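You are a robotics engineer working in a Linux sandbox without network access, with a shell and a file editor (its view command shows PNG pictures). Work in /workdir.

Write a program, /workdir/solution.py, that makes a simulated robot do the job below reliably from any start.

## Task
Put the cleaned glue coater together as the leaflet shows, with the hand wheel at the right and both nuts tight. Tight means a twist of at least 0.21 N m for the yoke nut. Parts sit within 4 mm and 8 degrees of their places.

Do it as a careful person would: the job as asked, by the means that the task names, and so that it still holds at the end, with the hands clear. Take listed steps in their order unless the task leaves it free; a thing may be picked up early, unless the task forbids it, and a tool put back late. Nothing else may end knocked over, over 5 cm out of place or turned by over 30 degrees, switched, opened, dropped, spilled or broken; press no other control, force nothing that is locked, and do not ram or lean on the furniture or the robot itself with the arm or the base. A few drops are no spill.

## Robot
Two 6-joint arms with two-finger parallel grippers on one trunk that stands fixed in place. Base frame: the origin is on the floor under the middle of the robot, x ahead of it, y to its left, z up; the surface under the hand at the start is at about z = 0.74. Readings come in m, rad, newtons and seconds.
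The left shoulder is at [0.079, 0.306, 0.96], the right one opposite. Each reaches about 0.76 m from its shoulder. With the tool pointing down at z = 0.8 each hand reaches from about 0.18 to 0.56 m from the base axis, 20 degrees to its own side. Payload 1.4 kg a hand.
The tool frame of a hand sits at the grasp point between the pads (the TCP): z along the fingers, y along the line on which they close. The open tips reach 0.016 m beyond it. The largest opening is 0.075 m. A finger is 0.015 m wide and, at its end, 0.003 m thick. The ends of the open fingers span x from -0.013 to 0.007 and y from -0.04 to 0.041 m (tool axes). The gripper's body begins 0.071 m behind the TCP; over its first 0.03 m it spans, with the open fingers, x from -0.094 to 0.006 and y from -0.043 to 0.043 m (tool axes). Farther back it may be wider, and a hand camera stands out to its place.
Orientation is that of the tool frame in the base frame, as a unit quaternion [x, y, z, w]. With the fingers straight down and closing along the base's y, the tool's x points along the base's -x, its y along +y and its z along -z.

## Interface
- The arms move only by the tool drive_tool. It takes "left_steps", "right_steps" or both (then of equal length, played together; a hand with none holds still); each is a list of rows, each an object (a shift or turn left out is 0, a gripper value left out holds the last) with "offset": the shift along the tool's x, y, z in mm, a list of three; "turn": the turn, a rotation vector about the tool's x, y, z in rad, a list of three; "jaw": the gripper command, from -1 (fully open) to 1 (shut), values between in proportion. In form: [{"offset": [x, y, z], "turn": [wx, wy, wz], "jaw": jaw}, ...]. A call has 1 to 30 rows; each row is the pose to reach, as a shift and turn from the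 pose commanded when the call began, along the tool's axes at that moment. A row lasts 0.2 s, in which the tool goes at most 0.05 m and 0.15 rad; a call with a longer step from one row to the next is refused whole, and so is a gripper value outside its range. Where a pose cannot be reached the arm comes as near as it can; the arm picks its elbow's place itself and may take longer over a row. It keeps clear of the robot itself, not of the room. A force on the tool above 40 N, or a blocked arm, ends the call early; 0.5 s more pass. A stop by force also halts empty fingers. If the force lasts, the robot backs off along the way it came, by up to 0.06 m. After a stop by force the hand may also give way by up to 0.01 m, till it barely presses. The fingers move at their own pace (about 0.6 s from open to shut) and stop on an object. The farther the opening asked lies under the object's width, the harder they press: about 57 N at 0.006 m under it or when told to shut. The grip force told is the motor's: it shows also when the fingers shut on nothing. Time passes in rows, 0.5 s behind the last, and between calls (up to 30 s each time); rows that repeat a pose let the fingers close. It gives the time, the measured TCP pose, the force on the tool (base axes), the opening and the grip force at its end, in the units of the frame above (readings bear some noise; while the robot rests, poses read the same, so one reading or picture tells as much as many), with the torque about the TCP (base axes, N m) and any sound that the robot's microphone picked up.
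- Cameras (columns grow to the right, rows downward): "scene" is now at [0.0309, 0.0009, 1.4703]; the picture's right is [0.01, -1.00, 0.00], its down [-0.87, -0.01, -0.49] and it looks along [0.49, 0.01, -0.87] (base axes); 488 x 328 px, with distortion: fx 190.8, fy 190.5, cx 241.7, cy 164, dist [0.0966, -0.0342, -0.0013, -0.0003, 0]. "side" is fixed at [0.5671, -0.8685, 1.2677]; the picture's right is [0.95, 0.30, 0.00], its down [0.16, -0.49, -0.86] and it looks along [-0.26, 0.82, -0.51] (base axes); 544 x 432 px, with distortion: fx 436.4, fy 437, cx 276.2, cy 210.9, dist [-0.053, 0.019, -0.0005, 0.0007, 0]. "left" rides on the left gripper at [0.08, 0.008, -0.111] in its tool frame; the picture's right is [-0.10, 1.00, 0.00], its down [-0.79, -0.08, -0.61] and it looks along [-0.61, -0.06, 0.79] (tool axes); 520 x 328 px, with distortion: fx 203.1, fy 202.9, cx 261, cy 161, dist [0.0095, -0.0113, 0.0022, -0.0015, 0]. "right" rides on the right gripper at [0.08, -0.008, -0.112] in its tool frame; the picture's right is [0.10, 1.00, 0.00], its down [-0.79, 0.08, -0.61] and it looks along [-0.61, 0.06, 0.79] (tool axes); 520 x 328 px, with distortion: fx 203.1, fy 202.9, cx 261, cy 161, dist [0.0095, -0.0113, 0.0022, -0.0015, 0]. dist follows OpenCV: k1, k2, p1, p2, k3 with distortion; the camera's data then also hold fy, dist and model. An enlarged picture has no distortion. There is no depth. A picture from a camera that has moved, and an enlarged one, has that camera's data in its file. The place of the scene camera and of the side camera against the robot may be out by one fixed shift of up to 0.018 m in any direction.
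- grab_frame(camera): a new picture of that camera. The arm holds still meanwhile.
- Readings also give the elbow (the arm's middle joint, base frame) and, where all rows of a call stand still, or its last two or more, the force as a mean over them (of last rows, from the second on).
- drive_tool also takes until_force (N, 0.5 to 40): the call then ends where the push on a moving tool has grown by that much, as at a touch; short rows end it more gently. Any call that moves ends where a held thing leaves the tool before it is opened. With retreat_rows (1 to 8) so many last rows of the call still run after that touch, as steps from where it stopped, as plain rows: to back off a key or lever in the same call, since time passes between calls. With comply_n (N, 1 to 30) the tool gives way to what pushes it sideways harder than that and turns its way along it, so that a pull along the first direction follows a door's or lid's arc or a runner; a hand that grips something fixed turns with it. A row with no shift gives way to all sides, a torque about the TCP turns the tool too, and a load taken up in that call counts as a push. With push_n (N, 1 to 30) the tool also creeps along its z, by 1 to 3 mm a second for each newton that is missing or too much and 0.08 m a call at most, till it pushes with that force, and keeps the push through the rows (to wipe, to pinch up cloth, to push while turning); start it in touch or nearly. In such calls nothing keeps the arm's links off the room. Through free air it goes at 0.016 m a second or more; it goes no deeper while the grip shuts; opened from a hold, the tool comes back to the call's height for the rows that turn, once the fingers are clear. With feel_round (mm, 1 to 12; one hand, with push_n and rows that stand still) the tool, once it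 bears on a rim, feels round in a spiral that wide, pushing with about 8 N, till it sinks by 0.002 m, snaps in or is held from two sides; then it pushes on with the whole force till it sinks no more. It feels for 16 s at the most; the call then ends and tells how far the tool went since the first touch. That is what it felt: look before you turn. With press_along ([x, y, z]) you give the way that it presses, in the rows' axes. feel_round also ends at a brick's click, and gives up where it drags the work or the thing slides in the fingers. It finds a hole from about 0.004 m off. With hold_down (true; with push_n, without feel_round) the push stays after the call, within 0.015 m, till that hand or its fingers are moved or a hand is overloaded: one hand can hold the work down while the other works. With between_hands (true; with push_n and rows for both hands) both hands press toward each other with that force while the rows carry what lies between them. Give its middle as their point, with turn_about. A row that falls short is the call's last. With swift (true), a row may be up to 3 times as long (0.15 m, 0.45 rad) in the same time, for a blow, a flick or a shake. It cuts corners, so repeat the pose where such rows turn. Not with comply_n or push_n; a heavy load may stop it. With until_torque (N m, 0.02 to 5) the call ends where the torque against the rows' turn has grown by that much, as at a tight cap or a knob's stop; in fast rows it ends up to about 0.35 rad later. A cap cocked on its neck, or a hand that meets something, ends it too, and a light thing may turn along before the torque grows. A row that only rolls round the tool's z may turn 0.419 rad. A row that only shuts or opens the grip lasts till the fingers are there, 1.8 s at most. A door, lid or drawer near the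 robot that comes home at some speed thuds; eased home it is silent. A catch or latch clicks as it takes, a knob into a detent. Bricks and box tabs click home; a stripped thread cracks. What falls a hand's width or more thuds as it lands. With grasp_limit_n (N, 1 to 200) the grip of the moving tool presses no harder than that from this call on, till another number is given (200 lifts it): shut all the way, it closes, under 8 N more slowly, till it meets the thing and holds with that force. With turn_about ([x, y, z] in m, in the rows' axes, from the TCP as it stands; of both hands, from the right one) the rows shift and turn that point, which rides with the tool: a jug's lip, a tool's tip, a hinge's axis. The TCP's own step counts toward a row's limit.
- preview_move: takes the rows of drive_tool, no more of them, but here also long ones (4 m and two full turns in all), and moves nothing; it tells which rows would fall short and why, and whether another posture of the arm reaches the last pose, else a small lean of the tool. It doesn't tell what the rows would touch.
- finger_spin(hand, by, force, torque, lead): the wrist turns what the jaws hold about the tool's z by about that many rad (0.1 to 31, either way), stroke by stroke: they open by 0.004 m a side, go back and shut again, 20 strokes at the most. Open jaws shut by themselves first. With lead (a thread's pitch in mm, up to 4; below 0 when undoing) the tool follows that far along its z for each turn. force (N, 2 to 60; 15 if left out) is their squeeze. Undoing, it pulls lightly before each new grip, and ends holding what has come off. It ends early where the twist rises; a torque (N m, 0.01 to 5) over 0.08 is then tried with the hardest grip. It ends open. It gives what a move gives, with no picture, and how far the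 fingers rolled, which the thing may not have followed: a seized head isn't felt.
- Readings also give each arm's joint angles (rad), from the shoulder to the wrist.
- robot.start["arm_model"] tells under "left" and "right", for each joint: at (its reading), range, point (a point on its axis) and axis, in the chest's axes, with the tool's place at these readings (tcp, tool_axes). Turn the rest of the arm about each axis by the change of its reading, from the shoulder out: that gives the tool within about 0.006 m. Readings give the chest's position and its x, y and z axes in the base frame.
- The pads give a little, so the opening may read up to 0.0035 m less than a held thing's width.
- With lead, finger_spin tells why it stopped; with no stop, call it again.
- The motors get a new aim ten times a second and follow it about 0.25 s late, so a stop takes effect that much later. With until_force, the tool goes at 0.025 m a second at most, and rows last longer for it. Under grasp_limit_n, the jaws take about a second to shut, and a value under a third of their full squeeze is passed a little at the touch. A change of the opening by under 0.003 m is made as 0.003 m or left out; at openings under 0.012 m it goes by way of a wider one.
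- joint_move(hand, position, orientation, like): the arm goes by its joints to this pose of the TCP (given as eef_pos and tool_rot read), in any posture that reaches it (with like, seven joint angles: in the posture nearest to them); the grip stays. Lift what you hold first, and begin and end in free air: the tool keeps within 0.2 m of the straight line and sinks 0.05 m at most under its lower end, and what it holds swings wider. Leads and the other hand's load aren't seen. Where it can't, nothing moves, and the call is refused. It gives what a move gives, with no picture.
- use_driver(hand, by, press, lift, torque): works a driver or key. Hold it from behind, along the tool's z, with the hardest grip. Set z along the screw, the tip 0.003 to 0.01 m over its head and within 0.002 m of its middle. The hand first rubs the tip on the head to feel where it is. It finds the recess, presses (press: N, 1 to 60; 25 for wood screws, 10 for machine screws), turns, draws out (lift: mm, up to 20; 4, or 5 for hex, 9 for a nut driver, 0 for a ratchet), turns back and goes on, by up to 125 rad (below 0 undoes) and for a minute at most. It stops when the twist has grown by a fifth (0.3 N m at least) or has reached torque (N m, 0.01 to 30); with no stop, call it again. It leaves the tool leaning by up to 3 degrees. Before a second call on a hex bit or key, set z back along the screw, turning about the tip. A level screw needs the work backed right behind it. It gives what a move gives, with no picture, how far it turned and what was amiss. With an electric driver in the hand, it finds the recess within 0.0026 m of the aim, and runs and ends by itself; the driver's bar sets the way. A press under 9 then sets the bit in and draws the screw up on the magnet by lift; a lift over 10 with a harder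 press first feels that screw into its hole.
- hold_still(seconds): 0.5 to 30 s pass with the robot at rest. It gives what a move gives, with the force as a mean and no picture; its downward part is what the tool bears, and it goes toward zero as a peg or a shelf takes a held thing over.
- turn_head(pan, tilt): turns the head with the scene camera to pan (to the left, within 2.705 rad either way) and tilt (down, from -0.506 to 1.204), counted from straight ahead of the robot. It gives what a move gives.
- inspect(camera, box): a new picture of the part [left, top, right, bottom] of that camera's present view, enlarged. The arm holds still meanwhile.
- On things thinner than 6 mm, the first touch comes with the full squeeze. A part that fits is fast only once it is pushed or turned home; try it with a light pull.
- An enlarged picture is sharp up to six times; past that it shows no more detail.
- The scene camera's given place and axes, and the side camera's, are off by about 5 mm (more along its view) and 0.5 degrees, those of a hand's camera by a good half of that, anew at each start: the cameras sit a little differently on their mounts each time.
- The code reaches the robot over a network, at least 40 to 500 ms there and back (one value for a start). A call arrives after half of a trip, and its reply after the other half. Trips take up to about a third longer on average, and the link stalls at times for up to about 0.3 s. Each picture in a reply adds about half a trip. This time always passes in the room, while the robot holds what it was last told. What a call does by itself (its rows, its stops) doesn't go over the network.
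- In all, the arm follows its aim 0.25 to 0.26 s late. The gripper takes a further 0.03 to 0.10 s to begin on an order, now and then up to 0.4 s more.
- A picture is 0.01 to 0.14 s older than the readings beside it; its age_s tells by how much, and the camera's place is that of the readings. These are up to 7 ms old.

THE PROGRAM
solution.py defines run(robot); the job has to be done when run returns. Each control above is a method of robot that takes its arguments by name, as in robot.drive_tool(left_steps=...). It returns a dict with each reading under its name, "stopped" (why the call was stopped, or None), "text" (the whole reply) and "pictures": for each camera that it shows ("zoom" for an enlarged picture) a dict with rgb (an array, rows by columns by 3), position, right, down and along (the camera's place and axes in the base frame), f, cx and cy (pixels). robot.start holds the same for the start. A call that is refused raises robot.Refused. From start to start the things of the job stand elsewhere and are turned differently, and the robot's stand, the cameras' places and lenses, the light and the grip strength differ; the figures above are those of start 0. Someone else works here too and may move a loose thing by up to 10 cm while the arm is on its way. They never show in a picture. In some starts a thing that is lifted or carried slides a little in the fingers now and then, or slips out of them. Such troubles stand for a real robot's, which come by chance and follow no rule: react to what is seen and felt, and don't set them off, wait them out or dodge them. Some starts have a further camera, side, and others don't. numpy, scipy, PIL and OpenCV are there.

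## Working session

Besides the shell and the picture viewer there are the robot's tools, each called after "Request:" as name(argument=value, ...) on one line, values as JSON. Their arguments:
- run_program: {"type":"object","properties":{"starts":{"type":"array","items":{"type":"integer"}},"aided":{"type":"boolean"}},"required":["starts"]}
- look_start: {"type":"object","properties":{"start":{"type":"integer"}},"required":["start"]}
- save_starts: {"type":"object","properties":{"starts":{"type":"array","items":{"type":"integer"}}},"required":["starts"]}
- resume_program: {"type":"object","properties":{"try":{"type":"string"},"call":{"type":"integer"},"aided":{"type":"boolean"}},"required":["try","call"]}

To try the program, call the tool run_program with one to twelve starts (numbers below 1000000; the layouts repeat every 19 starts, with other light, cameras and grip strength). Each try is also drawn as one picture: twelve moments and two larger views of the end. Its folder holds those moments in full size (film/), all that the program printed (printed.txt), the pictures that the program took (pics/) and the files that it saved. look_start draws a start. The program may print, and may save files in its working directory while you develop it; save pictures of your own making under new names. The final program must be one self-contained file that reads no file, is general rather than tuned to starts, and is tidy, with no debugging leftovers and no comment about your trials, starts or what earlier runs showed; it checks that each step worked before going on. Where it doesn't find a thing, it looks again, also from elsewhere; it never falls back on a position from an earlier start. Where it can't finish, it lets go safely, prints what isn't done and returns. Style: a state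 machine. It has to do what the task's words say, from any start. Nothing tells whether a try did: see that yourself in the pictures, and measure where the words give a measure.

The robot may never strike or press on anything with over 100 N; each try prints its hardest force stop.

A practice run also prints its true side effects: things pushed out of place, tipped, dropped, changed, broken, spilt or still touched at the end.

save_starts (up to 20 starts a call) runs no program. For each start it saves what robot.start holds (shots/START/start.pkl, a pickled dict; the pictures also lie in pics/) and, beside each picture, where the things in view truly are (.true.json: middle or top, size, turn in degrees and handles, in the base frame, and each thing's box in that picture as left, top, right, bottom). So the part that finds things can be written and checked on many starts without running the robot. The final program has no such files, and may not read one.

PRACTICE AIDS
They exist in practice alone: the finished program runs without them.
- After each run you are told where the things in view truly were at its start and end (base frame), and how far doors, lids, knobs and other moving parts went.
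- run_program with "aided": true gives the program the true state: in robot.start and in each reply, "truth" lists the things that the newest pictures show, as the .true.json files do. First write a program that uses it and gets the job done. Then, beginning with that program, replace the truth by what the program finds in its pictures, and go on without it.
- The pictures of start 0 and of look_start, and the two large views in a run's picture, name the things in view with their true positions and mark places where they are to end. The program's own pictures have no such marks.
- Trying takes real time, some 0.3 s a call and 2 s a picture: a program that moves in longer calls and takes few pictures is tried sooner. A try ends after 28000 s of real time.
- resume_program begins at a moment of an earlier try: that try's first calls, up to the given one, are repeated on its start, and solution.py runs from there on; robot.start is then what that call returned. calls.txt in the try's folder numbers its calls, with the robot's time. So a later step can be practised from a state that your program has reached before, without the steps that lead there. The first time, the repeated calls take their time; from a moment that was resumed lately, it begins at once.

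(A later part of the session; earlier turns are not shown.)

```bash
cd /workdir; cat src/c_see.py src/d_reach.py
```

```text
# ---------------------------------------------------------------- pictures

class View:
    """A picture without distortion and the pose of its camera."""

    def __init__(self, picture, camera=None):
        self.rgb = picture["rgb"]
        self.f = float(picture["f"])
        self.centre = np.array([picture["cx"], picture["cy"]], float)
        self.size = np.array(self.rgb.shape[1::-1])
        self.T = camera_pose(picture) if camera is None else camera
        self._tones = {}

    @property
    def eye(self):
        return self.T[:3, 3]

    def project(self, points):
        local = (np.asarray(points) - self.eye) @ self.T[:3, :3]
        depth = np.maximum(local[..., 2], 1e-3)
        return self.centre + self.f * local[..., :2] / depth[..., None], depth

    def ray(self, pixel):
        flat = (np.asarray(pixel, float) - self.centre) / self.f
        return unit(np.concatenate([flat, np.ones_like(flat[..., :1])], -1) @ self.T[:3, :3].T)

    def on_level(self, pixel, z):
        """Where the rays of pixels meet a level plane."""
        ray = self.ray(pixel)
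        return self.eye + ray * ((z - self.eye[2]) / np.minimum(ray[..., 2:], -1e-3))

    def within(self, pixels, margin=2):
        return np.all((pixels > margin) & (pixels < self.size - 1 - margin), axis=-1)

    def tones(self, blur=0.8):
        """Brightness and two colour differences, nearly free of the light's strength."""
        if blur not in self._tones:
            soft = cv2.GaussianBlur(self.rgb.astype(np.float32), (0, 0), blur)
            r, g, b = np.moveaxis(np.log(soft + 22), 2, 0)
            self._tones[blur] = np.dstack([(r + g + b) / 3, 1.6 * (r - g), 1.2 * ((r + g) / 2 - b)])
        return self._tones[blur]


def camera_pose(picture):
    u, _, v = np.linalg.svd(np.c_[picture["right"], picture["down"], picture["along"]])
    return pose(picture["position"], u @ v)


class Edges:
    """The edges of a placed shape as a view should show them."""

    def __init__(self, view, shape, T, screens=(), most=500):
        back = inv(T)
        index, points, weight, outline = shape.seen_from(apply(back, view.eye), most)
        points = apply(T, points)
        pixels, depth = view.project(points)
        keep = view.within(pixels) & (depth > 0.045)
        for other, place, swell in screens:
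            back = inv(place)
            keep[keep] = ~other.hides(apply(back, points[keep]), apply(back, view.eye), swell)
        self.index, self.outline = index[keep], outline[keep]
        self.points, self.pixels, self.depth = points[keep], pixels[keep], depth[keep]
        ahead = self.points + 1e-4 * shape.tangents[self.index] @ T[:3, :3].T
        along = (view.project(ahead)[0] - self.pixels) / 1e-4
        self.weight = weight[keep] * np.linalg.norm(along, axis=1)
        self.along = unit(along)
        self.across = self.along[:, ::-1] * (1, -1)

    def __len__(self):
        return len(self.index)

    def search(self, view, reach):
        """For each point the likeliest edge across it: offset (px) and firmness."""
        stride = max(1.0, reach / 8)
        count = int(np.ceil(reach / stride)) + 2
        steps = np.arange(-count, count + 1) * stride
        grid = (self.pixels[:, None, None] + steps[None, :, None, None] * self.across[:, None, None]
                + np.array([-1.5, 0, 1.5])[None, None, :, None] * stride * self.along[:, None, None])
        grid = grid.reshape(len(self), -1, 2).astype(np.float32)
        tones = view.tones(0.8 if stride < 1.5 else 1.6)
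        strip = cv2.remap(tones, grid[..., 0], grid[..., 1], cv2.INTER_LINEAR,
                          borderMode=cv2.BORDER_REPLICATE).reshape(len(self), -1, 3, 3)
        mean = strip.mean(2)
        rise = np.linalg.norm(mean[:, 2:] - mean[:, :-2], axis=2)
        slant = np.linalg.norm(strip[:, 1:-1, 2] - strip[:, 1:-1, 0], axis=2) / 1.5
        before, here, after = rise[:, :-2], rise[:, 1:-1], rise[:, 2:]
        peak = (here >= before) & (here > after)
        shift = 0.5 * (after - before) / np.maximum(2 * here - before - after, 1e-6)
        offsets = steps[2:-2] + np.clip(shift, -0.5, 0.5) * stride
        clear = np.maximum(here - 1.5 * slant[:, 1:-1], 0)
        firm = peak * clear ** 2 / (clear ** 2 + 0.05 ** 2)
        best = (firm * here ** 0.3 * np.exp(-1.5 * (offsets / reach) ** 2)).argmax(1)
        rows = np.arange(len(self))
        return offsets[rows, best], firm[rows, best]

    def slopes(self, view, origin):
        """How the offsets change with a shift and a turn about origin."""
        flat = (self.pixels - view.centre) / view.f
        local = np.c_[self.across, -np.einsum("ij,ij->i", self.across, flat)]
        push = local @ view.T[:3, :3].T * (view.f / self.depth)[:, None]
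        return np.c_[push, np.cross(self.points - origin, push)]


class Fit:
    """A fitted pose, how sure it is, and how well the pictures bear it out."""

    def __init__(self, T, information, found, expected):
        self.T, self.information = T, information
        self.found, self.expected = found, expected
        self.share = found / max(expected, 1e-9)
        self.score = found - 0.45 * expected


def prior(shift, turn_by, axes=None):
    """Information matrix of a pose known within so many m and rad."""
    spread = np.r_[np.broadcast_to(shift, 3), np.broadcast_to(turn_by, 3)].astype(float)
    frame = np.kron(np.eye(2), np.eye(3) if axes is None else axes[:3, :3])
    return frame @ np.diag(spread ** -2.0) @ frame.T


def fit(views, bodies, T, known=None, reach=3 * MM, screens=(), anchor=None, most=500):
    """Moves a rigid group of shapes till their edges lie on those in the views.

    bodies are (shape, pose in the group) pairs; screens are (shape, pose, swell)
    of things that may hide them; known is the information about anchor.
    """
    anchor = T if anchor is None else anchor
    known = prior(0.02, 0.3) if known is None else known
    scale = [v.f / norm(v.eye - T[:3, 3]) for v in views]
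    reaches = [max(reach * s, 2.5) for s in scale]
    last = 0
    while last < 2:
        last += max(reaches) <= 2.5
        rows, found, expected = [], 0.0, 0.0
        for view, wide in zip(views, reaches):
            for k, (shape, place) in enumerate(bodies):
                others = [(s, T @ p, -0.15 * MM) for j, (s, p) in enumerate(bodies) if j != k]
                edges = Edges(view, shape, T @ place, list(screens) + others, most)
                if not len(edges):
                    continue
                offset, firm = edges.search(view, wide)
                weight = edges.weight * np.where(edges.outline, 1.0, 0.6)
                near = np.maximum(0.12 / edges.depth, 1)
                weight /= near ** 2
                found += weight @ (firm * np.exp(-0.5 * (offset / near / 1.2) ** 2))
                expected += weight.sum()
                rows.append(np.c_[edges.slopes(view, T[:3, 3]), offset,
                                  firm * weight / 12, near * wide / 3.5])
        if not rows:
            return Fit(T, known, 0.0, 0.0)
        rows = np.vstack(rows)
        slopes, offset, weight, noise = rows[:, :6], rows[:, 6], rows[:, 7], rows[:, 8]
        pull = step_between(T, anchor)
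        step = np.zeros(6)
        for soft in (3.0, 2.0, 1.5, 1.2):
            miss = (offset - slopes @ step) / (noise * soft)
            trust = weight / noise ** 2 / (1 + miss ** 2) ** 2
            information = slopes.T @ (slopes * trust[:, None]) + known
            step = np.linalg.solve(information, slopes.T @ (trust * offset) + known @ pull)
        T = nudged(T, step)
        reaches = [max(r * 0.65, 2.5) for r in reaches]
    return Fit(T, information, found, expected)


class Outlines:
    """A reduced picture's edges, sorted by direction, for sliding shapes over."""

    BINS = 12

    def __init__(self, view, shrink):
        self.view, self.shrink = view, max(shrink, 1.0)
        size = np.round(view.size / self.shrink).astype(int)
        self.ratio = size / view.size
        tones = cv2.resize(view.tones(max(0.8, round(0.4 * self.shrink, 1))), tuple(size),
                           interpolation=cv2.INTER_AREA)
        dx = cv2.Sobel(tones, cv2.CV_32F, 1, 0) / 4
        dy = cv2.Sobel(tones, cv2.CV_32F, 0, 1) / 4
        xx, yy, xy = (dx * dx).sum(2), (dy * dy).sum(2), (dx * dy).sum(2)
        rise = np.sqrt(np.hypot(xx - yy, 2 * xy))
        way = 0.5 * np.arctan2(2 * xy, xx - yy)
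        cols, rows = np.meshgrid(*(np.arange(n, dtype=np.float32) for n in size))
        beside = [cv2.remap(rise, cols + s * np.cos(way), rows + s * np.sin(way), cv2.INTER_LINEAR,
                            borderMode=cv2.BORDER_REPLICATE) for s in (-1, 1)]
        firm = (rise >= np.maximum(*beside)) * rise ** 2 / (rise ** 2 + 0.08 ** 2)
        maps = []
        for k in range(self.BINS):
            m = (firm * np.maximum(np.cos(2 * (way - k * np.pi / self.BINS)), 0) ** 3).astype(np.float32)
            near = cv2.dilate(m, np.ones((3, 3), np.uint8))
            far = cv2.dilate(m, cv2.getStructuringElement(cv2.MORPH_ELLIPSE, (5, 5)))
            maps.append(np.maximum(np.maximum(m, 0.8 * near), 0.45 * far))
        self.maps = np.array(maps) - 0.35
        self.pad = 0

    def slide(self, edges, span, stride=1):
        """Scores of the edges at shifts up to span px of the full picture."""
        count = int(span / self.shrink / stride) * stride
        if count + 1 > self.pad:
            self.pad = count + 1
            self.padded = np.pad(self.maps, ((0, 0), (self.pad,) * 2, (self.pad,) * 2),
                                 constant_values=-0.1)
        _, height, width = self.padded.shape
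        steps = np.arange(-count, count + 1, stride)
        cells = np.round(np.vstack([(e.pixels + 0.5) * self.ratio - 0.5 for e in edges]))
        cells = cells.astype(int) + self.pad
        across = np.vstack([e.across for e in edges])
        bins = np.round(np.arctan2(across[:, 1], across[:, 0]) * self.BINS / np.pi).astype(int)
        start = ((bins % self.BINS) * height + cells[:, 1]) * width + cells[:, 0]
        weight = np.concatenate([e.weight * np.where(e.outline, 1.0, 0.6) for e in edges])
        taken = self.padded.ravel()[start[:, None] + (steps[:, None] * width + steps).ravel()]
        scores = (weight.astype(np.float32) @ taken).reshape(len(steps), -1)
        return scores, steps

    def best(self, bodies, T, span, screens=(), most=160, stride=1):
        """Score and pose of a group's best place up to span m sideways from T."""
        view = self.view
        edges = [Edges(view, shape, T @ place, screens, most) for shape, place in bodies]
        if not sum(len(e) for e in edges):
            return -np.inf, T
        pixel, depth = view.project(T[:3, 3])
        scores, steps = self.slide(edges, span * view.f / depth, stride)
        row, col = np.unravel_index(scores.argmax(), scores.shape)
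        moved = pixel + np.array([steps[col], steps[row]]) / self.ratio
        return float(scores[row, col]), about(view.eye, swing(view.ray(pixel), view.ray(moved))) @ T


# ---------------------------------------------------------------- the arms' reach

HANDS = ("right", "left")
LIMITS = np.array([(-2.583, 3.019), (-1.536, 2.059), (0.035, 3.054), (-1.536, 1.536), (0.035, 3.107),
                   (-2.059, 2.059)])
UPPER_ARM, FOREARM, CRANK, WRIST = 0.264, np.hypot(0.245, 0.06), np.arctan2(0.06, 0.245), 0.074
TO_WRIST = np.array([-0.044, 0, -0.1663])
FLANGE = turn(EY, np.pi / 2) @ pose(-TO_WRIST)


class Linkage:
    """An arm's joints and links, with the errors that its camera has revealed."""

    SPREAD = np.r_[[12 * MM] * 3, [1.5 * DEG] * 3, [1.8 * DEG] * 6,
                   np.array([0.06, 0.1, 0.4, 1.2]) * DEG, [1.5 * MM] * 3, [0.35 * DEG] * 3]

    def __init__(self, hand):
        self.side = 1.0 if hand == "right" else -1.0
        self.shoulder = np.array([0.06, -0.3 * self.side, 0.96])
        self.error = np.zeros(len(self.SPREAD))
        self.sightings = []

    def links(self, q):
        s, q = self.side, np.moveaxis(q, -1, 0)
        steps = (hinge(self.shoulder, 2, s * q[0]), hinge(0.02 * EX, 1, q[1]),
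                 hinge(UPPER_ARM * EZ, 1, q[2] - np.pi / 2), hinge((0.245, 0, 0.06), 1, q[3]),
                 hinge(WRIST * EX, 2, s * (np.pi / 2 - q[4])), hinge(0 * EX, 0, s * q[5]), FLANGE)
        return list(itertools.accumulate(steps, np.matmul))

    def read_tool(self, q):
        """The tool pose that the robot reads at these joint angles."""
        return self.links(q)[-1]

    def read_joints(self, T):
        """The joint angles at which the robot reads a tool pose, or a stack of them."""
        R = T[..., :3, :3]
        x, y, z = np.moveaxis(T[..., :3, 3] + R @ TO_WRIST - self.shoulder, -1, 0)
        bearing = np.arctan2(y, x)
        c, s = np.cos(bearing)[..., None], np.sin(bearing)[..., None]
        out, across = c * R[..., 0, :] + s * R[..., 1, :], c * R[..., 1, :] - s * R[..., 0, :]
        pitch = np.arctan2(-R[..., 2, 2], out[..., 2])
        u, v = np.hypot(x, y) - 0.02 - WRIST * np.cos(pitch), z + WRIST * np.sin(pitch)
        bend = (u * u + v * v - UPPER_ARM ** 2 - FOREARM ** 2) / (2 * UPPER_ARM * FOREARM)
        bend = np.where(bend < 1, np.arccos(np.clip(bend, -1, 1)), 1 - bend)
        lift = np.arctan2(u, v) - np.arctan2(FOREARM * np.sin(bend), UPPER_ARM + FOREARM * np.cos(bend))
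        return np.stack([self.side * bearing, lift, bend + CRANK, pitch - lift - bend - CRANK + np.pi / 2,
                         np.pi / 2 - self.side * np.arcsin(np.clip(across[..., 2], -1, 1)),
                         self.side * np.arctan2(across[..., 0], across[..., 1])], -1)

    @staticmethod
    def _slip(q, error):
        """How far the links stand from their readings: offsets, and sag under their weight."""
        fore = q[..., 1] + q[..., 2] - np.pi / 2
        hand = fore + q[..., 3]
        wrist = (1.1 + 0.5 * np.sin(q[..., 4])) * np.cos(hand)
        elbow = 5.3 * np.cos(fore - CRANK) + wrist
        loads = np.stack([0 * hand, 8.6 * np.sin(q[..., 1]) + elbow - 7.5, elbow - 5.8, wrist - 0.6,
                          0.5 * np.sin(hand) * np.cos(q[..., 4]), 0 * hand], -1)
        return error[6:12] + loads * np.r_[0, error[12:16], 0]

    def _ends(self, error):
        return shifted(about(self.shoulder, rot(error[3:6])), error[:3]), nudged(np.eye(4), error[16:])

    def tool(self, q, error=None):
        """Where the tool truly is at these joint readings."""
        error = self.error if error is None else error
        base, tip = self._ends(error)
        return base @ self.read_tool(q + self._slip(q, error)) @ tip

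    def joints(self, T):
        """The joint readings that truly bring the tool to a pose, or to a stack of them."""
        base, tip = self._ends(self.error)
        q = self.read_joints(inv(base) @ T @ inv(tip))
        return q - self._slip(q - self.error[6:12], self.error)

    @staticmethod
    def slack(q):
        """How far joint angles stay from the limits and from a straight elbow (rad)."""
        room = np.minimum(q - LIMITS[:, 0], LIMITS[:, 1] - q).min(-1)
        return np.minimum(room, (q[..., 2] - CRANK - 0.12) / 2)

    def jacobian(self, q, point):
        """Motion of a point on the tool, and the tool's turn, for each joint's turn."""
        links, s = self.links(q), self.side
        axes = [T[:3, :3] @ a for T, a in zip(links, (s * EZ, EY, EY, EY, -s * EZ, s * EX))]
        return np.array([np.r_[np.cross(a, point - T[:3, 3]), a] for a, T in zip(axes, links)]).T

    def balls(self, q):
        """Centres of balls of 45 mm radius that cover the forearm and wrist, for a stack of angles."""
        fore = q[:, 1] + q[:, 2] - np.pi / 2
        hand = fore + q[:, 3]
        elbow = np.c_[0.02 + UPPER_ARM * np.sin(q[:, 1]), UPPER_ARM * np.cos(q[:, 1])]
        along = FOREARM * np.c_[np.cos(fore - CRANK), -np.sin(fore - CRANK)]
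        wrist = elbow + along + WRIST * np.c_[np.cos(hand), -np.sin(hand)]
        flat = np.stack([elbow + k * along for k in (0, 0.25, 0.5, 0.75, 1)]
                        + [wrist, wrist + 0.06 * np.c_[np.sin(hand), np.cos(hand)]], 1)
        bearing = self.side * q[:, :1]
        local = np.stack([flat[..., 0] * np.cos(bearing), flat[..., 0] * np.sin(bearing), flat[..., 1]], -1)
        return self.shoulder + self.error[:3] + local

    def off_body(self, q):
        """How far the arm stays from the room that the robot keeps free round its body."""
        corners, balls = gripper_corners(self.read_tool(q), WIDEST), self.balls(q) - self.error[:3]
        room = []
        for points, radius in ((corners, 0.0), (balls, 0.04)):
            x, y, z = np.moveaxis(points, -1, 0)
            deck = np.hypot(np.maximum(x - 0.16, 0), np.maximum(z - 0.865, 0))
            room.append(np.minimum(deck, np.hypot(x + 0.043, y) - 0.03).min(1) - radius)
        return np.minimum(*room) - 0.018

    def sensitivity(self, q):
        """How the tool's true pose changes with each error, in units of its spread."""
        here = self.tool(q)
        return np.array([step_between(here, self.tool(q, self.error + step)) / 0.01
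                         for step in np.diag(self.SPREAD) * 0.01]).T

    def learn(self, q, T, spread):
        """Takes in that the tool was seen at T, with this covariance, at these readings."""
        spread = spread + np.diag(np.r_[[0.5 * MM] * 3, [0.1 * DEG] * 3] ** 2)
        self.sightings.append([q, T, np.linalg.inv(spread), self.sensitivity(q)])
        for _ in range(4):
            information, pull = np.eye(len(self.error)), -self.error / self.SPREAD
            for joints, seen, firmness, slopes in self.sightings:
                miss = step_between(self.tool(joints), seen)
                trust = firmness / (1 + miss @ firmness @ miss / 30)
                information += slopes.T @ trust @ slopes
                pull += slopes.T @ trust @ miss
            self.error = self.error + np.linalg.solve(information, pull) * self.SPREAD


# ---------------------------------------------------------------- the bench

TABLE_Z = 0.74
MAT_HEIGHT = 9 * MM


class Thing:
    """A part on the bench, in a hand or in its seat."""

    def __init__(self, kind, T):
        self.kind, self.T = kind, T
        self.seat = None

    @property
    def cloud(self):
        return apply(self.T, self.kind.cloud)

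    @property
    def place(self):
        return self.T[:3, 3]


class Seat:
    """A part's place in the frame and the way down into it (heights above the seat, mm).

    The part starts down at clear, meets its guides at mouth, and is let go at one
    of drops.  It meets them leaning (degrees about x and y) and off to one side
    (mm along x and y), so that an edge catches on them as it slides to the middle.
    """

    def __init__(self, kind, at, clear, mouth, drops, lean=(0, 0), aside=(0, 0)):
        self.kind, self.at = kind, pose(np.array(at) * MM)
        self.clear, self.mouth, self.drops = clear * MM, mouth * MM, np.array(drops) * MM
        self.lean, self.aside = np.array(lean) * DEG, np.array(aside) * MM
        self.thing = None


def leaflet_steps():
    """The seats in the order of the leaflet; those of one step are in one list."""
    def pair(kind, z, *way, y=0):
        return [Seat(kind, (POST_X * s, y * s, z), *way) for s in SIDES]

    slot = (-5, 10), (3, -3)
    return [[Seat(TROUGH, (0, 0, 25.2), 120, 4, (1, 6))],
            pair(LOWER, 36.1, 128, 95.9, (50, 65, 78, 86), *slot),
            [Seat(STEEL, (0, 0, 43.8), 124, 5, (1, 6, 12))],
            pair(MIDDLE, 65.1, 112, 79.9, (20, 35, 50, 65), *slot),
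            [Seat(RUBBER, (0, 0, 85.8), 82, 5, (1, 6, 12))],
            pair(UPPER, 98.6, 70, 37.9, (3, 12, 22, 28), *slot),
            pair(SLEEVE, 112, 40, 9, (1, 4)),
            [Seat(YOKE, (0, 0, 128), 42, 25.8, (2, 10))],
            pair(NUT, 140, 34, 17.8, (12,), y=STUD_Y),
            [Seat(FEED, (0, SOCKET_Y, 39), 45, 13.8, (1, 5), (-6, 4), (-3, -3))]]


class Bench:
    """What is known of the table and the things on it."""

    def __init__(self, frame):
        self.frame = frame
        self.things = [frame]
        self.mats = []
        self.fixtures = np.zeros((0, 3))
        self.front = 0.0

    def ground(self, points, swell=0.0):
        """Height of the table or mat under points."""
        height = np.full(np.shape(points)[:-1], TABLE_Z)
        for T, half in self.mats:
            local = (points[..., :2] - T[:2, 3]) @ T[:2, :2]
            height[np.all(np.abs(local) < half + swell, axis=-1)] = TABLE_Z + MAT_HEIGHT
        return height

    def move_frame(self, T):
        motion = T @ inv(self.frame.T)
        for thing in self.things:
            if thing.seat or thing is self.frame:
                thing.T = motion @ thing.T

    def cloud(self, without=()):
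        return np.vstack([self.fixtures] + [t.cloud for t in self.things if t not in without])

    def clearance(self, linkage, tools, gaps, cloud):
        """How far gripper and arm stay from the cloud, and the gripper from the ground."""
        corners = gripper_corners(tools, gaps)
        above = (corners[..., 2] - self.ground(corners, 3 * MM)).min(1)
        low, high = corners.min((0, 1)) - Field.FAR, corners.max((0, 1)) + Field.FAR
        apart = gripper_clearance(tools, gaps, cloud[np.all((cloud > low) & (cloud < high), axis=1)])
        q = linkage.joints(tools)
        balls, apart = linkage.balls(q), np.minimum(apart, linkage.off_body(q))
        above = np.minimum(above, balls[..., 2].min(1) - TABLE_Z - 0.06)
        close = balls[..., 2] < cloud[:, 2].max(initial=0) + 0.07
        if close.any():
            room = np.full(close.shape, np.inf)
            room[close] = cKDTree(cloud[::5], balanced_tree=False).query(balls[close], distance_upper_bound=0.08)[0]
            apart = np.minimum(apart, room.min(1) - 0.05)
        return apart, above
```

```bash
cd /workdir; cat src/e_plan.py src/f_arm.py
```

```text
# ---------------------------------------------------------------- choosing grips

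STAND_OFF = 55 * MM
LIFT = 30 * MM
LET_GO = 9 * MM
LEG_COST = 1.6


def ease(slack):
    """Worth of a posture with so much slack in its tightest joint."""
    return np.where(slack > 0.04, -4 * np.maximum(0.28 - slack, 0), -np.inf)


def roominess(apart, above):
    """Worth of so much room to other things and to the ground."""
    worth = -np.maximum(9 * MM - apart, 0) / (6 * MM) - np.maximum(4.5 * MM - above, 0) / (4 * MM)
    return np.where((apart > 2 * MM) & (above > 2.4 * MM), worth, -np.inf)


class Station:
    """A pose of a part, and what each grip of each arm is worth there.

    scores (arm, look-alike pose, grip) start from the reach alone and fall as
    they are checked against the things around.
    """

    def __init__(self, bench, linkages, kind, T, cloud):
        self.bench, self.linkages, self.kind, self.T, self.cloud = bench, linkages, kind, T, cloud
        self.grips = kind.grips
        self.poses = T @ kind.alike
        self.scores = np.full((len(linkages), len(kind.alike), len(self.grips.G)), -np.inf, np.float32)
        self.checked = np.zeros(self.scores.shape, bool)
        alike, grip = np.nonzero(self._off_the_ground())
        tools = self.poses[alike] @ self.grips.G[grip]
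        for arm, linkage in enumerate(linkages):
            slack, live = np.full(len(tools), np.inf), np.arange(len(tools))
            for move in self.moves():
                slack[live] = np.minimum(slack[live], linkage.slack(linkage.joints(move(tools[live]))))
                live = live[slack[live] > 0]
            self.scores[arm, alike, grip] = ease(slack)

    def moves(self):
        return (lambda T: T, lambda T: backed(T, STAND_OFF), lambda T: shifted(T, LIFT * EZ))

    def _off_the_ground(self):
        up = np.einsum("sj,njk->snk", self.poses[:, 2], self.grips.G)
        fingers = (up[..., :3] @ (FINGER_CORNERS * (1, 0, 1)).T
                   - np.abs(up[..., 1:2]) * (FINGER_CORNERS[:, 1] + self.grips.opening[:, None] / 2))
        lowest = up[..., 3] + np.minimum(fingers.min(2), (up[..., :3] @ PALM_CORNERS.T).min(2))
        return lowest > self.bench.ground(self.T[None, :3, 3], -40 * MM)[0] + 2 * MM

    def best(self):
        return self.scores.max(1)

    def tool(self, arm, grip):
        alike = self.scores[arm, :, grip].argmax()
        return self.poses[alike] @ self.grips.G[grip]

    def check(self, arm, grips):
        """Checks each grip's best look-alike pose; tells whether the first was checked before."""
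        alike = self.scores[arm][:, grips].argmax(0)
        fresh = ~self.checked[arm, alike, grips] & np.isfinite(self.scores[arm, alike, grips])
        alike, chosen = alike[fresh], grips[fresh]
        if len(chosen):
            self.scores[arm, alike, chosen] += self.room(arm, self.poses[alike] @ self.grips.G[chosen], chosen)
            self.checked[arm, alike, chosen] = True
        return not fresh[0]

    def _along(self, arm, ways, gaps):
        """Worth of the least room over several poses of each candidate."""
        worth = np.zeros(len(gaps))
        for tools in ways:
            live = np.isfinite(worth)
            if live.any():
                room = self.bench.clearance(self.linkages[arm], tools[live], gaps[live], self.cloud)
                worth[live] = np.minimum(worth[live], roominess(*room))
        return worth

    def room(self, arm, tools, grips):
        ways = [tools, backed(tools, 20 * MM), backed(tools, STAND_OFF), shifted(tools, LIFT * EZ)]
        return self._along(arm, ways, self.grips.opening[grips])


class SeatStation(Station):
    """A seat in the frame; the part may be let go some way above it."""

    def __init__(self, bench, linkages, seat, cloud):
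        self.seat = seat
        self.drop = {}
        super().__init__(bench, linkages, seat.kind, bench.frame.T @ seat.at, cloud)

    def moves(self):
        seat = self.seat
        return (lambda T: shifted(T, seat.clear * EZ), lambda T: shifted(T, seat.drops[-1] * EZ),
                lambda T: backed(shifted(T, seat.drops[-1] * EZ), STAND_OFF))

    def _off_the_ground(self):
        return np.ones(self.scores.shape[1:], bool)

    def room(self, arm, tools, grips):
        seat, width = self.seat, self.grips.width[grips]
        heights = np.arange(seat.drops[-1], seat.clear + 10 * MM, 15 * MM)
        way_down = self._along(arm, [shifted(tools, h * EZ) for h in heights], width)
        worth = np.full((len(seat.drops), len(tools)), -np.inf)
        live = np.isfinite(way_down)
        for k, drop in reversed(list(enumerate(seat.drops))):
            low = shifted(tools[live], drop * EZ)
            room = self._along(arm, [backed(low, b) for b in (0, 20 * MM, STAND_OFF)], width[live] + LET_GO)
            room[self.linkages[arm].slack(self.linkages[arm].joints(low)) < 0.04] = -np.inf
            worth[k, live] = np.minimum(room, way_down[live]) - 0.5 * (k / len(seat.drops)) ** 2
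            live &= np.isfinite(worth[k])
        for tool, k in zip(tools, worth.argmax(0)):
            self.drop[tool.round(5).tobytes()] = seat.drops[k]
        return worth.max(0)

    def drop_for(self, tool):
        return self.drop[tool.round(5).tobytes()]


class Leg:
    """One carry: an arm takes a part at one station and leaves it at the next."""

    def __init__(self, arm, grip, start, goal):
        self.arm, self.grip, self.start, self.goal = arm, grip, start, goal
        self.take, self.leave = start.tool(arm, grip), goal.tool(arm, grip)
        self.width, self.opening = start.grips.width[grip], start.grips.opening[grip]


def chain(start, goals, rests, count, floor=-np.inf):
    """The best way from start to one of the goals in so many legs, and its worth."""
    worth = start.grips.worth.astype(np.float32)
    layers = [[start]] + [rests] * (count - 1) + [goals]
    tables = {id(layer): np.array([s.best().ravel() for s in layer]) for layer in layers}
    each = np.tile(worth, len(start.linkages))
    for _ in range(400):
        values, holds = [np.zeros(1, np.float32)], []
        for before, after in zip(layers, layers[1:]):
            live = np.isfinite(values[-1])
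            holds.append((values[-1][live, None] + tables[id(before)][live]).max(0, initial=-np.inf) + each)
            values.append((holds[-1] + tables[id(after)]).max(1) - LEG_COST)
        at, total = int(values[-1].argmax()), float(values[-1].max())
        if not total > floor:
            break
        legs, sound = [], True
        for k in reversed(range(count)):
            options = holds[k] + tables[id(layers[k + 1])][at]
            choice = int(options.argmax())
            arm, grip = divmod(choice, len(worth))
            came = int((values[k] + tables[id(layers[k])][:, choice]).argmax())
            rivals = options.reshape(-1, len(worth))[arm]
            batch = np.argsort(-rivals, kind="stable")[:min(60, np.isfinite(rivals).sum())]
            ends = ((layers[k], came), (layers[k + 1], at))
            legs.insert(0, Leg(arm, grip, *(layer[i] for layer, i in ends)))
            for layer, i in ends:
                sound &= layer[i].check(arm, batch)
                tables[id(layer)][i] = layer[i].best().ravel()
            at = came
        if sound:
            return legs, total
    return None, -np.inf


def free_spots(bench, thing, count=7):
    """Level, open places where a part can be set down and gripped anew."""
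    x, y = np.meshgrid(np.arange(bench.front + 0.04, 0.56, 0.02), np.arange(-0.45, 0.5, 0.02))
    spots = np.c_[x.ravel(), y.ravel(), 0 * x.ravel()]
    size = min(thing.kind.shape.radius, 0.06)
    height = bench.ground(spots, size + 10 * MM)
    level = height == bench.ground(spots, -size - 10 * MM)
    spots[:, 2] = height
    others = bench.cloud([thing])
    room = cKDTree(others[::4, :2]).query(spots[:, :2])[0] - size
    merit = np.where(level & (room > 0.025), np.minimum(room, 0.08), -np.inf)
    merit -= 0.15 * np.hypot(spots[:, 0] - 0.36, spots[:, 1] - bench.frame.place[1])
    chosen = []
    while len(chosen) < count and np.isfinite(merit.max()):
        chosen.append(spots[merit.argmax()])
        merit[np.linalg.norm(spots - chosen[-1], axis=1) < 0.09] = -np.inf
    return chosen


def rest_poses(bench, thing):
    """Poses in which a part can lie at the free spots."""
    kind, cloud = thing.kind, cKDTree(bench.cloud([thing])[::3])
    poses = []
    for rest in kind.rests:
        turned = []
        for spin in turns(EZ, 18):
            if all(angle_between(kind.nearest(spin @ rest, T), T) > 6 * DEG for T in turned):
                turned.append(spin @ rest)
        for T, spot in itertools.product(turned, free_spots(bench, thing)):
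            T = shifted(T, spot - kind.lowest(T) * EZ)
            points = apply(T, kind.cloud[::8])
            if (np.all(bench.ground(points, 6 * MM) <= spot[2]) and points[:, 0].min() > bench.front - 0.02
                    and cloud.query(points)[0].min() > 15 * MM):
                poses.append(T)
    return poses


def plan(bench, linkages, thing, seats):
    """The legs that bring a part into one of the seats, or None."""
    cloud = bench.cloud([thing])
    start = Station(bench, linkages, thing.kind, thing.T, cloud)
    goals = [SeatStation(bench, linkages, seat, cloud) for seat in seats]
    legs, worth = chain(start, goals, [], 1)
    rests = None
    for count in (2, 3):
        if worth < -count * LEG_COST - 1.0:
            if rests is None:
                rests = [Station(bench, linkages, thing.kind, T, cloud) for T in rest_poses(bench, thing)]
            if rests:
                other, other_worth = chain(start, goals, rests, count, worth)
                if other:
                    legs, worth = other, other_worth
    return legs, worth


# ---------------------------------------------------------------- moving an arm

NO_PUSH = np.zeros(3)


class Trouble(Exception):
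    """A step did not go as it should."""


class NoWay(Trouble):
    """The arm cannot get where it should go; nothing has moved."""


def box_round(camera, points, margin):
    """The part of a camera's picture that shows these points with a margin (m)."""
    pixels, depth = camera.project(points)
    spare = (margin * camera.f / depth)[:, None] * (1 + ((pixels - camera.centre) / camera.f) ** 2)
    low, high = (np.clip(p, 0, camera.size) for p in ((pixels - spare).min(0), (pixels + spare).max(0)))
    half = camera.size * max(((high - low) / camera.size).max(), 1 / 6) / 2
    middle = np.clip((low + high) / 2, half, camera.size - half)
    return [int(round(v)) for v in np.r_[middle - half, middle + half]]


class Arm:
    """An arm with soft, rubbing joints, its gripper and its camera.

    Poses are true ones.  The aims sent to the robot lie beyond them by what
    friction and loads take away.
    """

    STIFFNESS = np.array([80.0, 80.0, 80.0, 10.0, 10.0, 10.0])
    LAG = np.array([[-4.5, -17, -16, -13, -12, -10], [4, 19, 10, 13, 11, 9]]) * 1e-3
    PARKED = np.array([-1.05, -0.25, 1.85, 1.05, np.pi / 2, 0.0])

    def __init__(self, robot, hand):
        self.robot, self.hand = robot, hand
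        self.linkage = Linkage(hand)
        self.lag = self.LAG.copy()
        self.opening = WIDEST
        self.held = self.grip = self.aim = None
        self._read(robot.start)
        self.camera = View(robot.start["pictures"][hand])
        self.mount = self.read_mount = inv(self.linkage.read_tool(self.q)) @ self.camera.T

    def _read(self, reply):
        self.q = np.delete(np.array(reply[self.hand + "_joint angles"], float), 2)
        self.gap = float(reply[self.hand + "_finger_gap"])
        self.text = reply["text"]
        self.stopped = reply["stopped"] or ("out of reach" if "hand out of reach" in self.text else None)

    @property
    def tool(self):
        return self.linkage.tool(self.q)

    @property
    def load(self):
        """Pose of the held part."""
        return self.tool @ self.grip

    def call(self, control, **arguments):
        """Calls one of the robot's own routines, which leave the commanded pose unknown."""
        self.aim = None
        try:
            self._read(getattr(self.robot, control)(hand=self.hand, **arguments))
        except self.robot.Refused as refusal:
            raise Trouble(f"{control} was refused: {refusal}")

    def _take_over(self):
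        """Makes the commanded pose a known one."""
        aim = self.q + self.lag.mean(0) + self._yielding(self.q, NO_PUSH)
        T = self.linkage.read_tool(aim)
        self.call("joint_move", position=T[:3, 3].tolist(),
                  orientation=Rotation.from_matrix(T[:3, :3]).as_quat().tolist())
        self.aim = aim

    def _rows(self, aims):
        """Splits a series of joint aims into calls whose rows keep the limits."""
        aims = np.vstack([self.aim, aims])
        while True:
            tools = self.linkage.read_tool(aims)
            steps = inv(tools[:-1]) @ tools[1:]
            long = np.flatnonzero((np.linalg.norm(steps[:, :3, 3], axis=1) > 0.048)
                                  | (np.trace(steps, axis1=1, axis2=2) < 2 + 2 * np.cos(0.145)))
            if not len(long):
                return [aims[k:k + 30] for k in range(1, len(aims), 30)]
            aims = np.insert(aims, long + 1, (aims[long] + aims[long + 1]) / 2, axis=0)

    def _drive(self, aims, **options):
        if self.aim is None:
            self._take_over()
        low, high = LIMITS[:, 0] + 0.004, LIMITS[:, 1] - 0.004
        low[2] = CRANK + 0.04
        jaw = float(np.clip(1 - 2 * self.opening / WIDEST, -1, 1))
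        for part in self._rows(np.clip(aims, low, high)):
            back = inv(self.linkage.read_tool(self.aim))
            steps = back @ self.linkage.read_tool(part)
            rows = [{"offset": (T[:3, 3] / MM).tolist(), "turn": rotvec(T).tolist(), "jaw": jaw} for T in steps]
            try:
                self._read(self.robot.drive_tool(**{self.hand + "_steps": rows}, **options))
            except self.robot.Refused as refusal:
                raise Trouble(f"a move was refused: {refusal}")
            self.aim = part[-1]
            if self.stopped:
                self.aim = None
                raise Trouble(f"the {self.hand} arm was stopped: {self.stopped}")

    def _yielding(self, q, push):
        """How far the joints give under the held part's weight and a push (N) through it."""
        T = self.linkage.read_tool(q)
        if self.held:
            push, T = push + 9.81 * self.held.kind.mass * EZ, T @ self.grip
        return self.linkage.jacobian(q, T[:3, 3])[:3].T @ push / self.STIFFNESS if push.any() else 0.0

    def follow(self, path, pushes=None):
        """Takes the joints through a row of angles each; without pushes it learns their lag."""
        if self.aim is None:
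            self._take_over()
        around = np.vstack([self.q, path, path[-1]])
        moving = np.ptp(around, axis=0) > 2e-3
        way, since, aims = np.zeros(6), self.q, []
        for k, q in enumerate(path):
            ahead = around[k + 2] - around[k]
            new = np.where(moving & (np.abs(ahead) > 3e-4), np.sign(ahead), way)
            since, way = np.where(new != way, around[k], since), new
            give = self._yielding(q, NO_PUSH if pushes is None else pushes[k])
            aims.append(q + self.lag.mean(0) + way * (self.lag[1] - self.lag[0]) / 2 + give)
        self._drive(aims + aims[-1:])
        if pushes is None:
            short = np.clip(path[-1] - self.q, -0.012, 0.012) * (way * (path[-1] - since) > 3e-3)
            self.lag += short * np.where(np.array([[-1], [1]]) == way, 0.55, 0.2)
            self.lag = np.clip(self.lag, self.LAG - 0.022, self.LAG + 0.022)

    def _line(self, poses, pace):
        """Joint angles along straight lines through the poses, and how far along each row is."""
        way, along = [], []
        for k, (A, B) in enumerate(zip([self.tool, *poses], poses)):
            step = step_between(A, B)
            count = int(max(norm(step[:3]), 0.15 * norm(step[3:])) / pace) + 1
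            way += [nudged(A, step * (n + 1) / count) for n in range(count)]
            along += [k + (n + 1) / count for n in range(count)]
        path = self.linkage.joints(np.array(way))
        if self.linkage.slack(path).min() < min(-0.035, self.linkage.slack(self.q) - 0.01):
            raise NoWay(f"the {self.hand} arm cannot reach where it should go")
        return path, along

    def move(self, *poses, pace=8 * MM):
        """Moves the tool through free air, along straight lines through the poses."""
        self.follow(self._line(poses, pace)[0])

    def press(self, *stages, pace=3 * MM):
        """Moves the tool where it may touch; each stage is a pose and the push (N) to have there."""
        path, along = self._line([T for T, _ in stages], pace)
        pushes = np.vstack([NO_PUSH] + [push for _, push in stages])
        self.follow(path, np.transpose([np.interp(along, range(len(pushes)), p) for p in pushes.T]))

    def settle(self, T, within=1.2 * MM):
        """Works off what a move has left between the tool and a pose."""
        for _ in range(3):
            miss = step_between(self.tool, T)
            if norm(miss[:3]) < within and norm(miss[3:]) < within / 0.08:
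                break
            self.move(T)

    def set_jaws(self, opening):
        self.opening = opening
        if self.aim is None:
            self._take_over()
        self._drive([self.aim] * 3)

    def look(self, points, margin):
        """An enlarged picture of these points."""
        self.camera.T = self.tool @ self.mount
        picture = self.robot.inspect(camera=self.hand, box=box_round(self.camera, points, margin))
        picture = picture["pictures"]["zoom"]
        self.q = self.linkage.read_joints(camera_pose(picture) @ inv(self.read_mount))
        return View(picture, self.tool @ self.mount)

    def screens(self):
        return gripper_screens(self.tool, self.gap)

    def _room(self, bench, path, cloud, tree, wanted):
        """The least room that gripper, arm and held part have at each row of a path."""
        tools = self.linkage.tool(np.asarray(path))
        gap = self.gap if self.held else max(self.gap, self.opening)
        apart, above = bench.clearance(self.linkage, tools, gap, cloud)
        if wanted > Field.FAR:
            apart = np.where(apart < Field.FAR - MM, apart, tree.query(gripper_corners(tools, gap))[0].min(1))
        room = np.minimum(apart, above)
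        if self.held:
            points = self.held.kind.cloud[::max(1, len(self.held.kind.cloud) // 250)]
            points = np.array([apply(T @ self.grip, points) for T in tools])
            apart = tree.query(points, distance_upper_bound=0.03)[0] - 2 * MM
            room = np.minimum(room, np.minimum(apart, points[..., 2] - bench.ground(points)).min(1))
        return room

    def _lifted(self, q, height, tuck):
        """A posture like q with the tool at least so high, and drawn toward the shoulder."""
        T = self.linkage.tool(q)
        inward = unit((self.linkage.shoulder - T[:3, 3]) * (1, 1, 0))
        q = self.linkage.joints(shifted(T, max(height - T[2, 3], 0) * EZ + tuck * inward))
        return np.clip(q, LIMITS[:, 0] + (0.05, 0.05, CRANK + 0.2, 0.05, 0.05, 0.05), LIMITS[:, 1] - 0.05)

    def _spaced(self, postures):
        """Rows of joint angles that lead through the postures, slower at both ends."""
        path = [postures[0]]
        for a, b in zip(postures, postures[1:]):
            step = step_between(self.linkage.read_tool(a), self.linkage.read_tool(b))
            size = max(norm(step[:3]) / 0.028, np.abs(b - a).max() / 0.11)
            path += list(np.linspace(a, b, int(np.ceil(size)) + 1)[1:])
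        if len(path) > 1:
            path[1:1] = [0.65 * path[0] + 0.35 * path[1]]
            path[-1:-1] = [path[-1] + share * (path[-2] - path[-1]) for share in (0.45, 0.15)]

    def route(self, bench, goal, wanted=22 * MM):
        """The lowest way to a posture that keeps the wanted room, or else the roomiest."""
        cloud = bench.cloud([self.held])
        tree = cKDTree(cloud[::2], balanced_tree=False)
        ends = self._room(bench, [self.q, goal], cloud, tree, wanted) - 1.5 * MM
        places = [self.linkage.tool(q)[:3, 3] for q in (self.q, goal)]
        best, least = None, -np.inf
        for tuck, height in itertools.product((0, 0.06, 0.14), (0, 0.84, 0.88, 0.92, 0.96, 1.0, 1.05)):
            ups = [[self._lifted(q, height, t) for t in (0, tuck)] for q in (self.q, goal)]
            path = self._spaced([self.q, *ups[0], *ups[1][::-1], goal])
            tips = self.linkage.tool(path)[:, :3, 3]
            need = np.min([end + 0.25 * np.linalg.norm(tips - p, axis=1) for end, p in zip(ends, places)], 0)
            spare = (self._room(bench, path, cloud, tree, wanted) - np.minimum(need, wanted)).min()
            if spare > least:
                best, least = path, spare
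            if least >= 0:
                break
        if least < -0.6 * wanted:
            raise NoWay(f"the {self.hand} arm finds no free way")
        return best

    def travel(self, bench, T):
        self.follow(self.route(bench, self.linkage.joints(T)))

    def park(self, bench):
        if np.abs(self.q - self.PARKED).max() > 0.2:
            self.follow(self.route(bench, self.PARKED))
```

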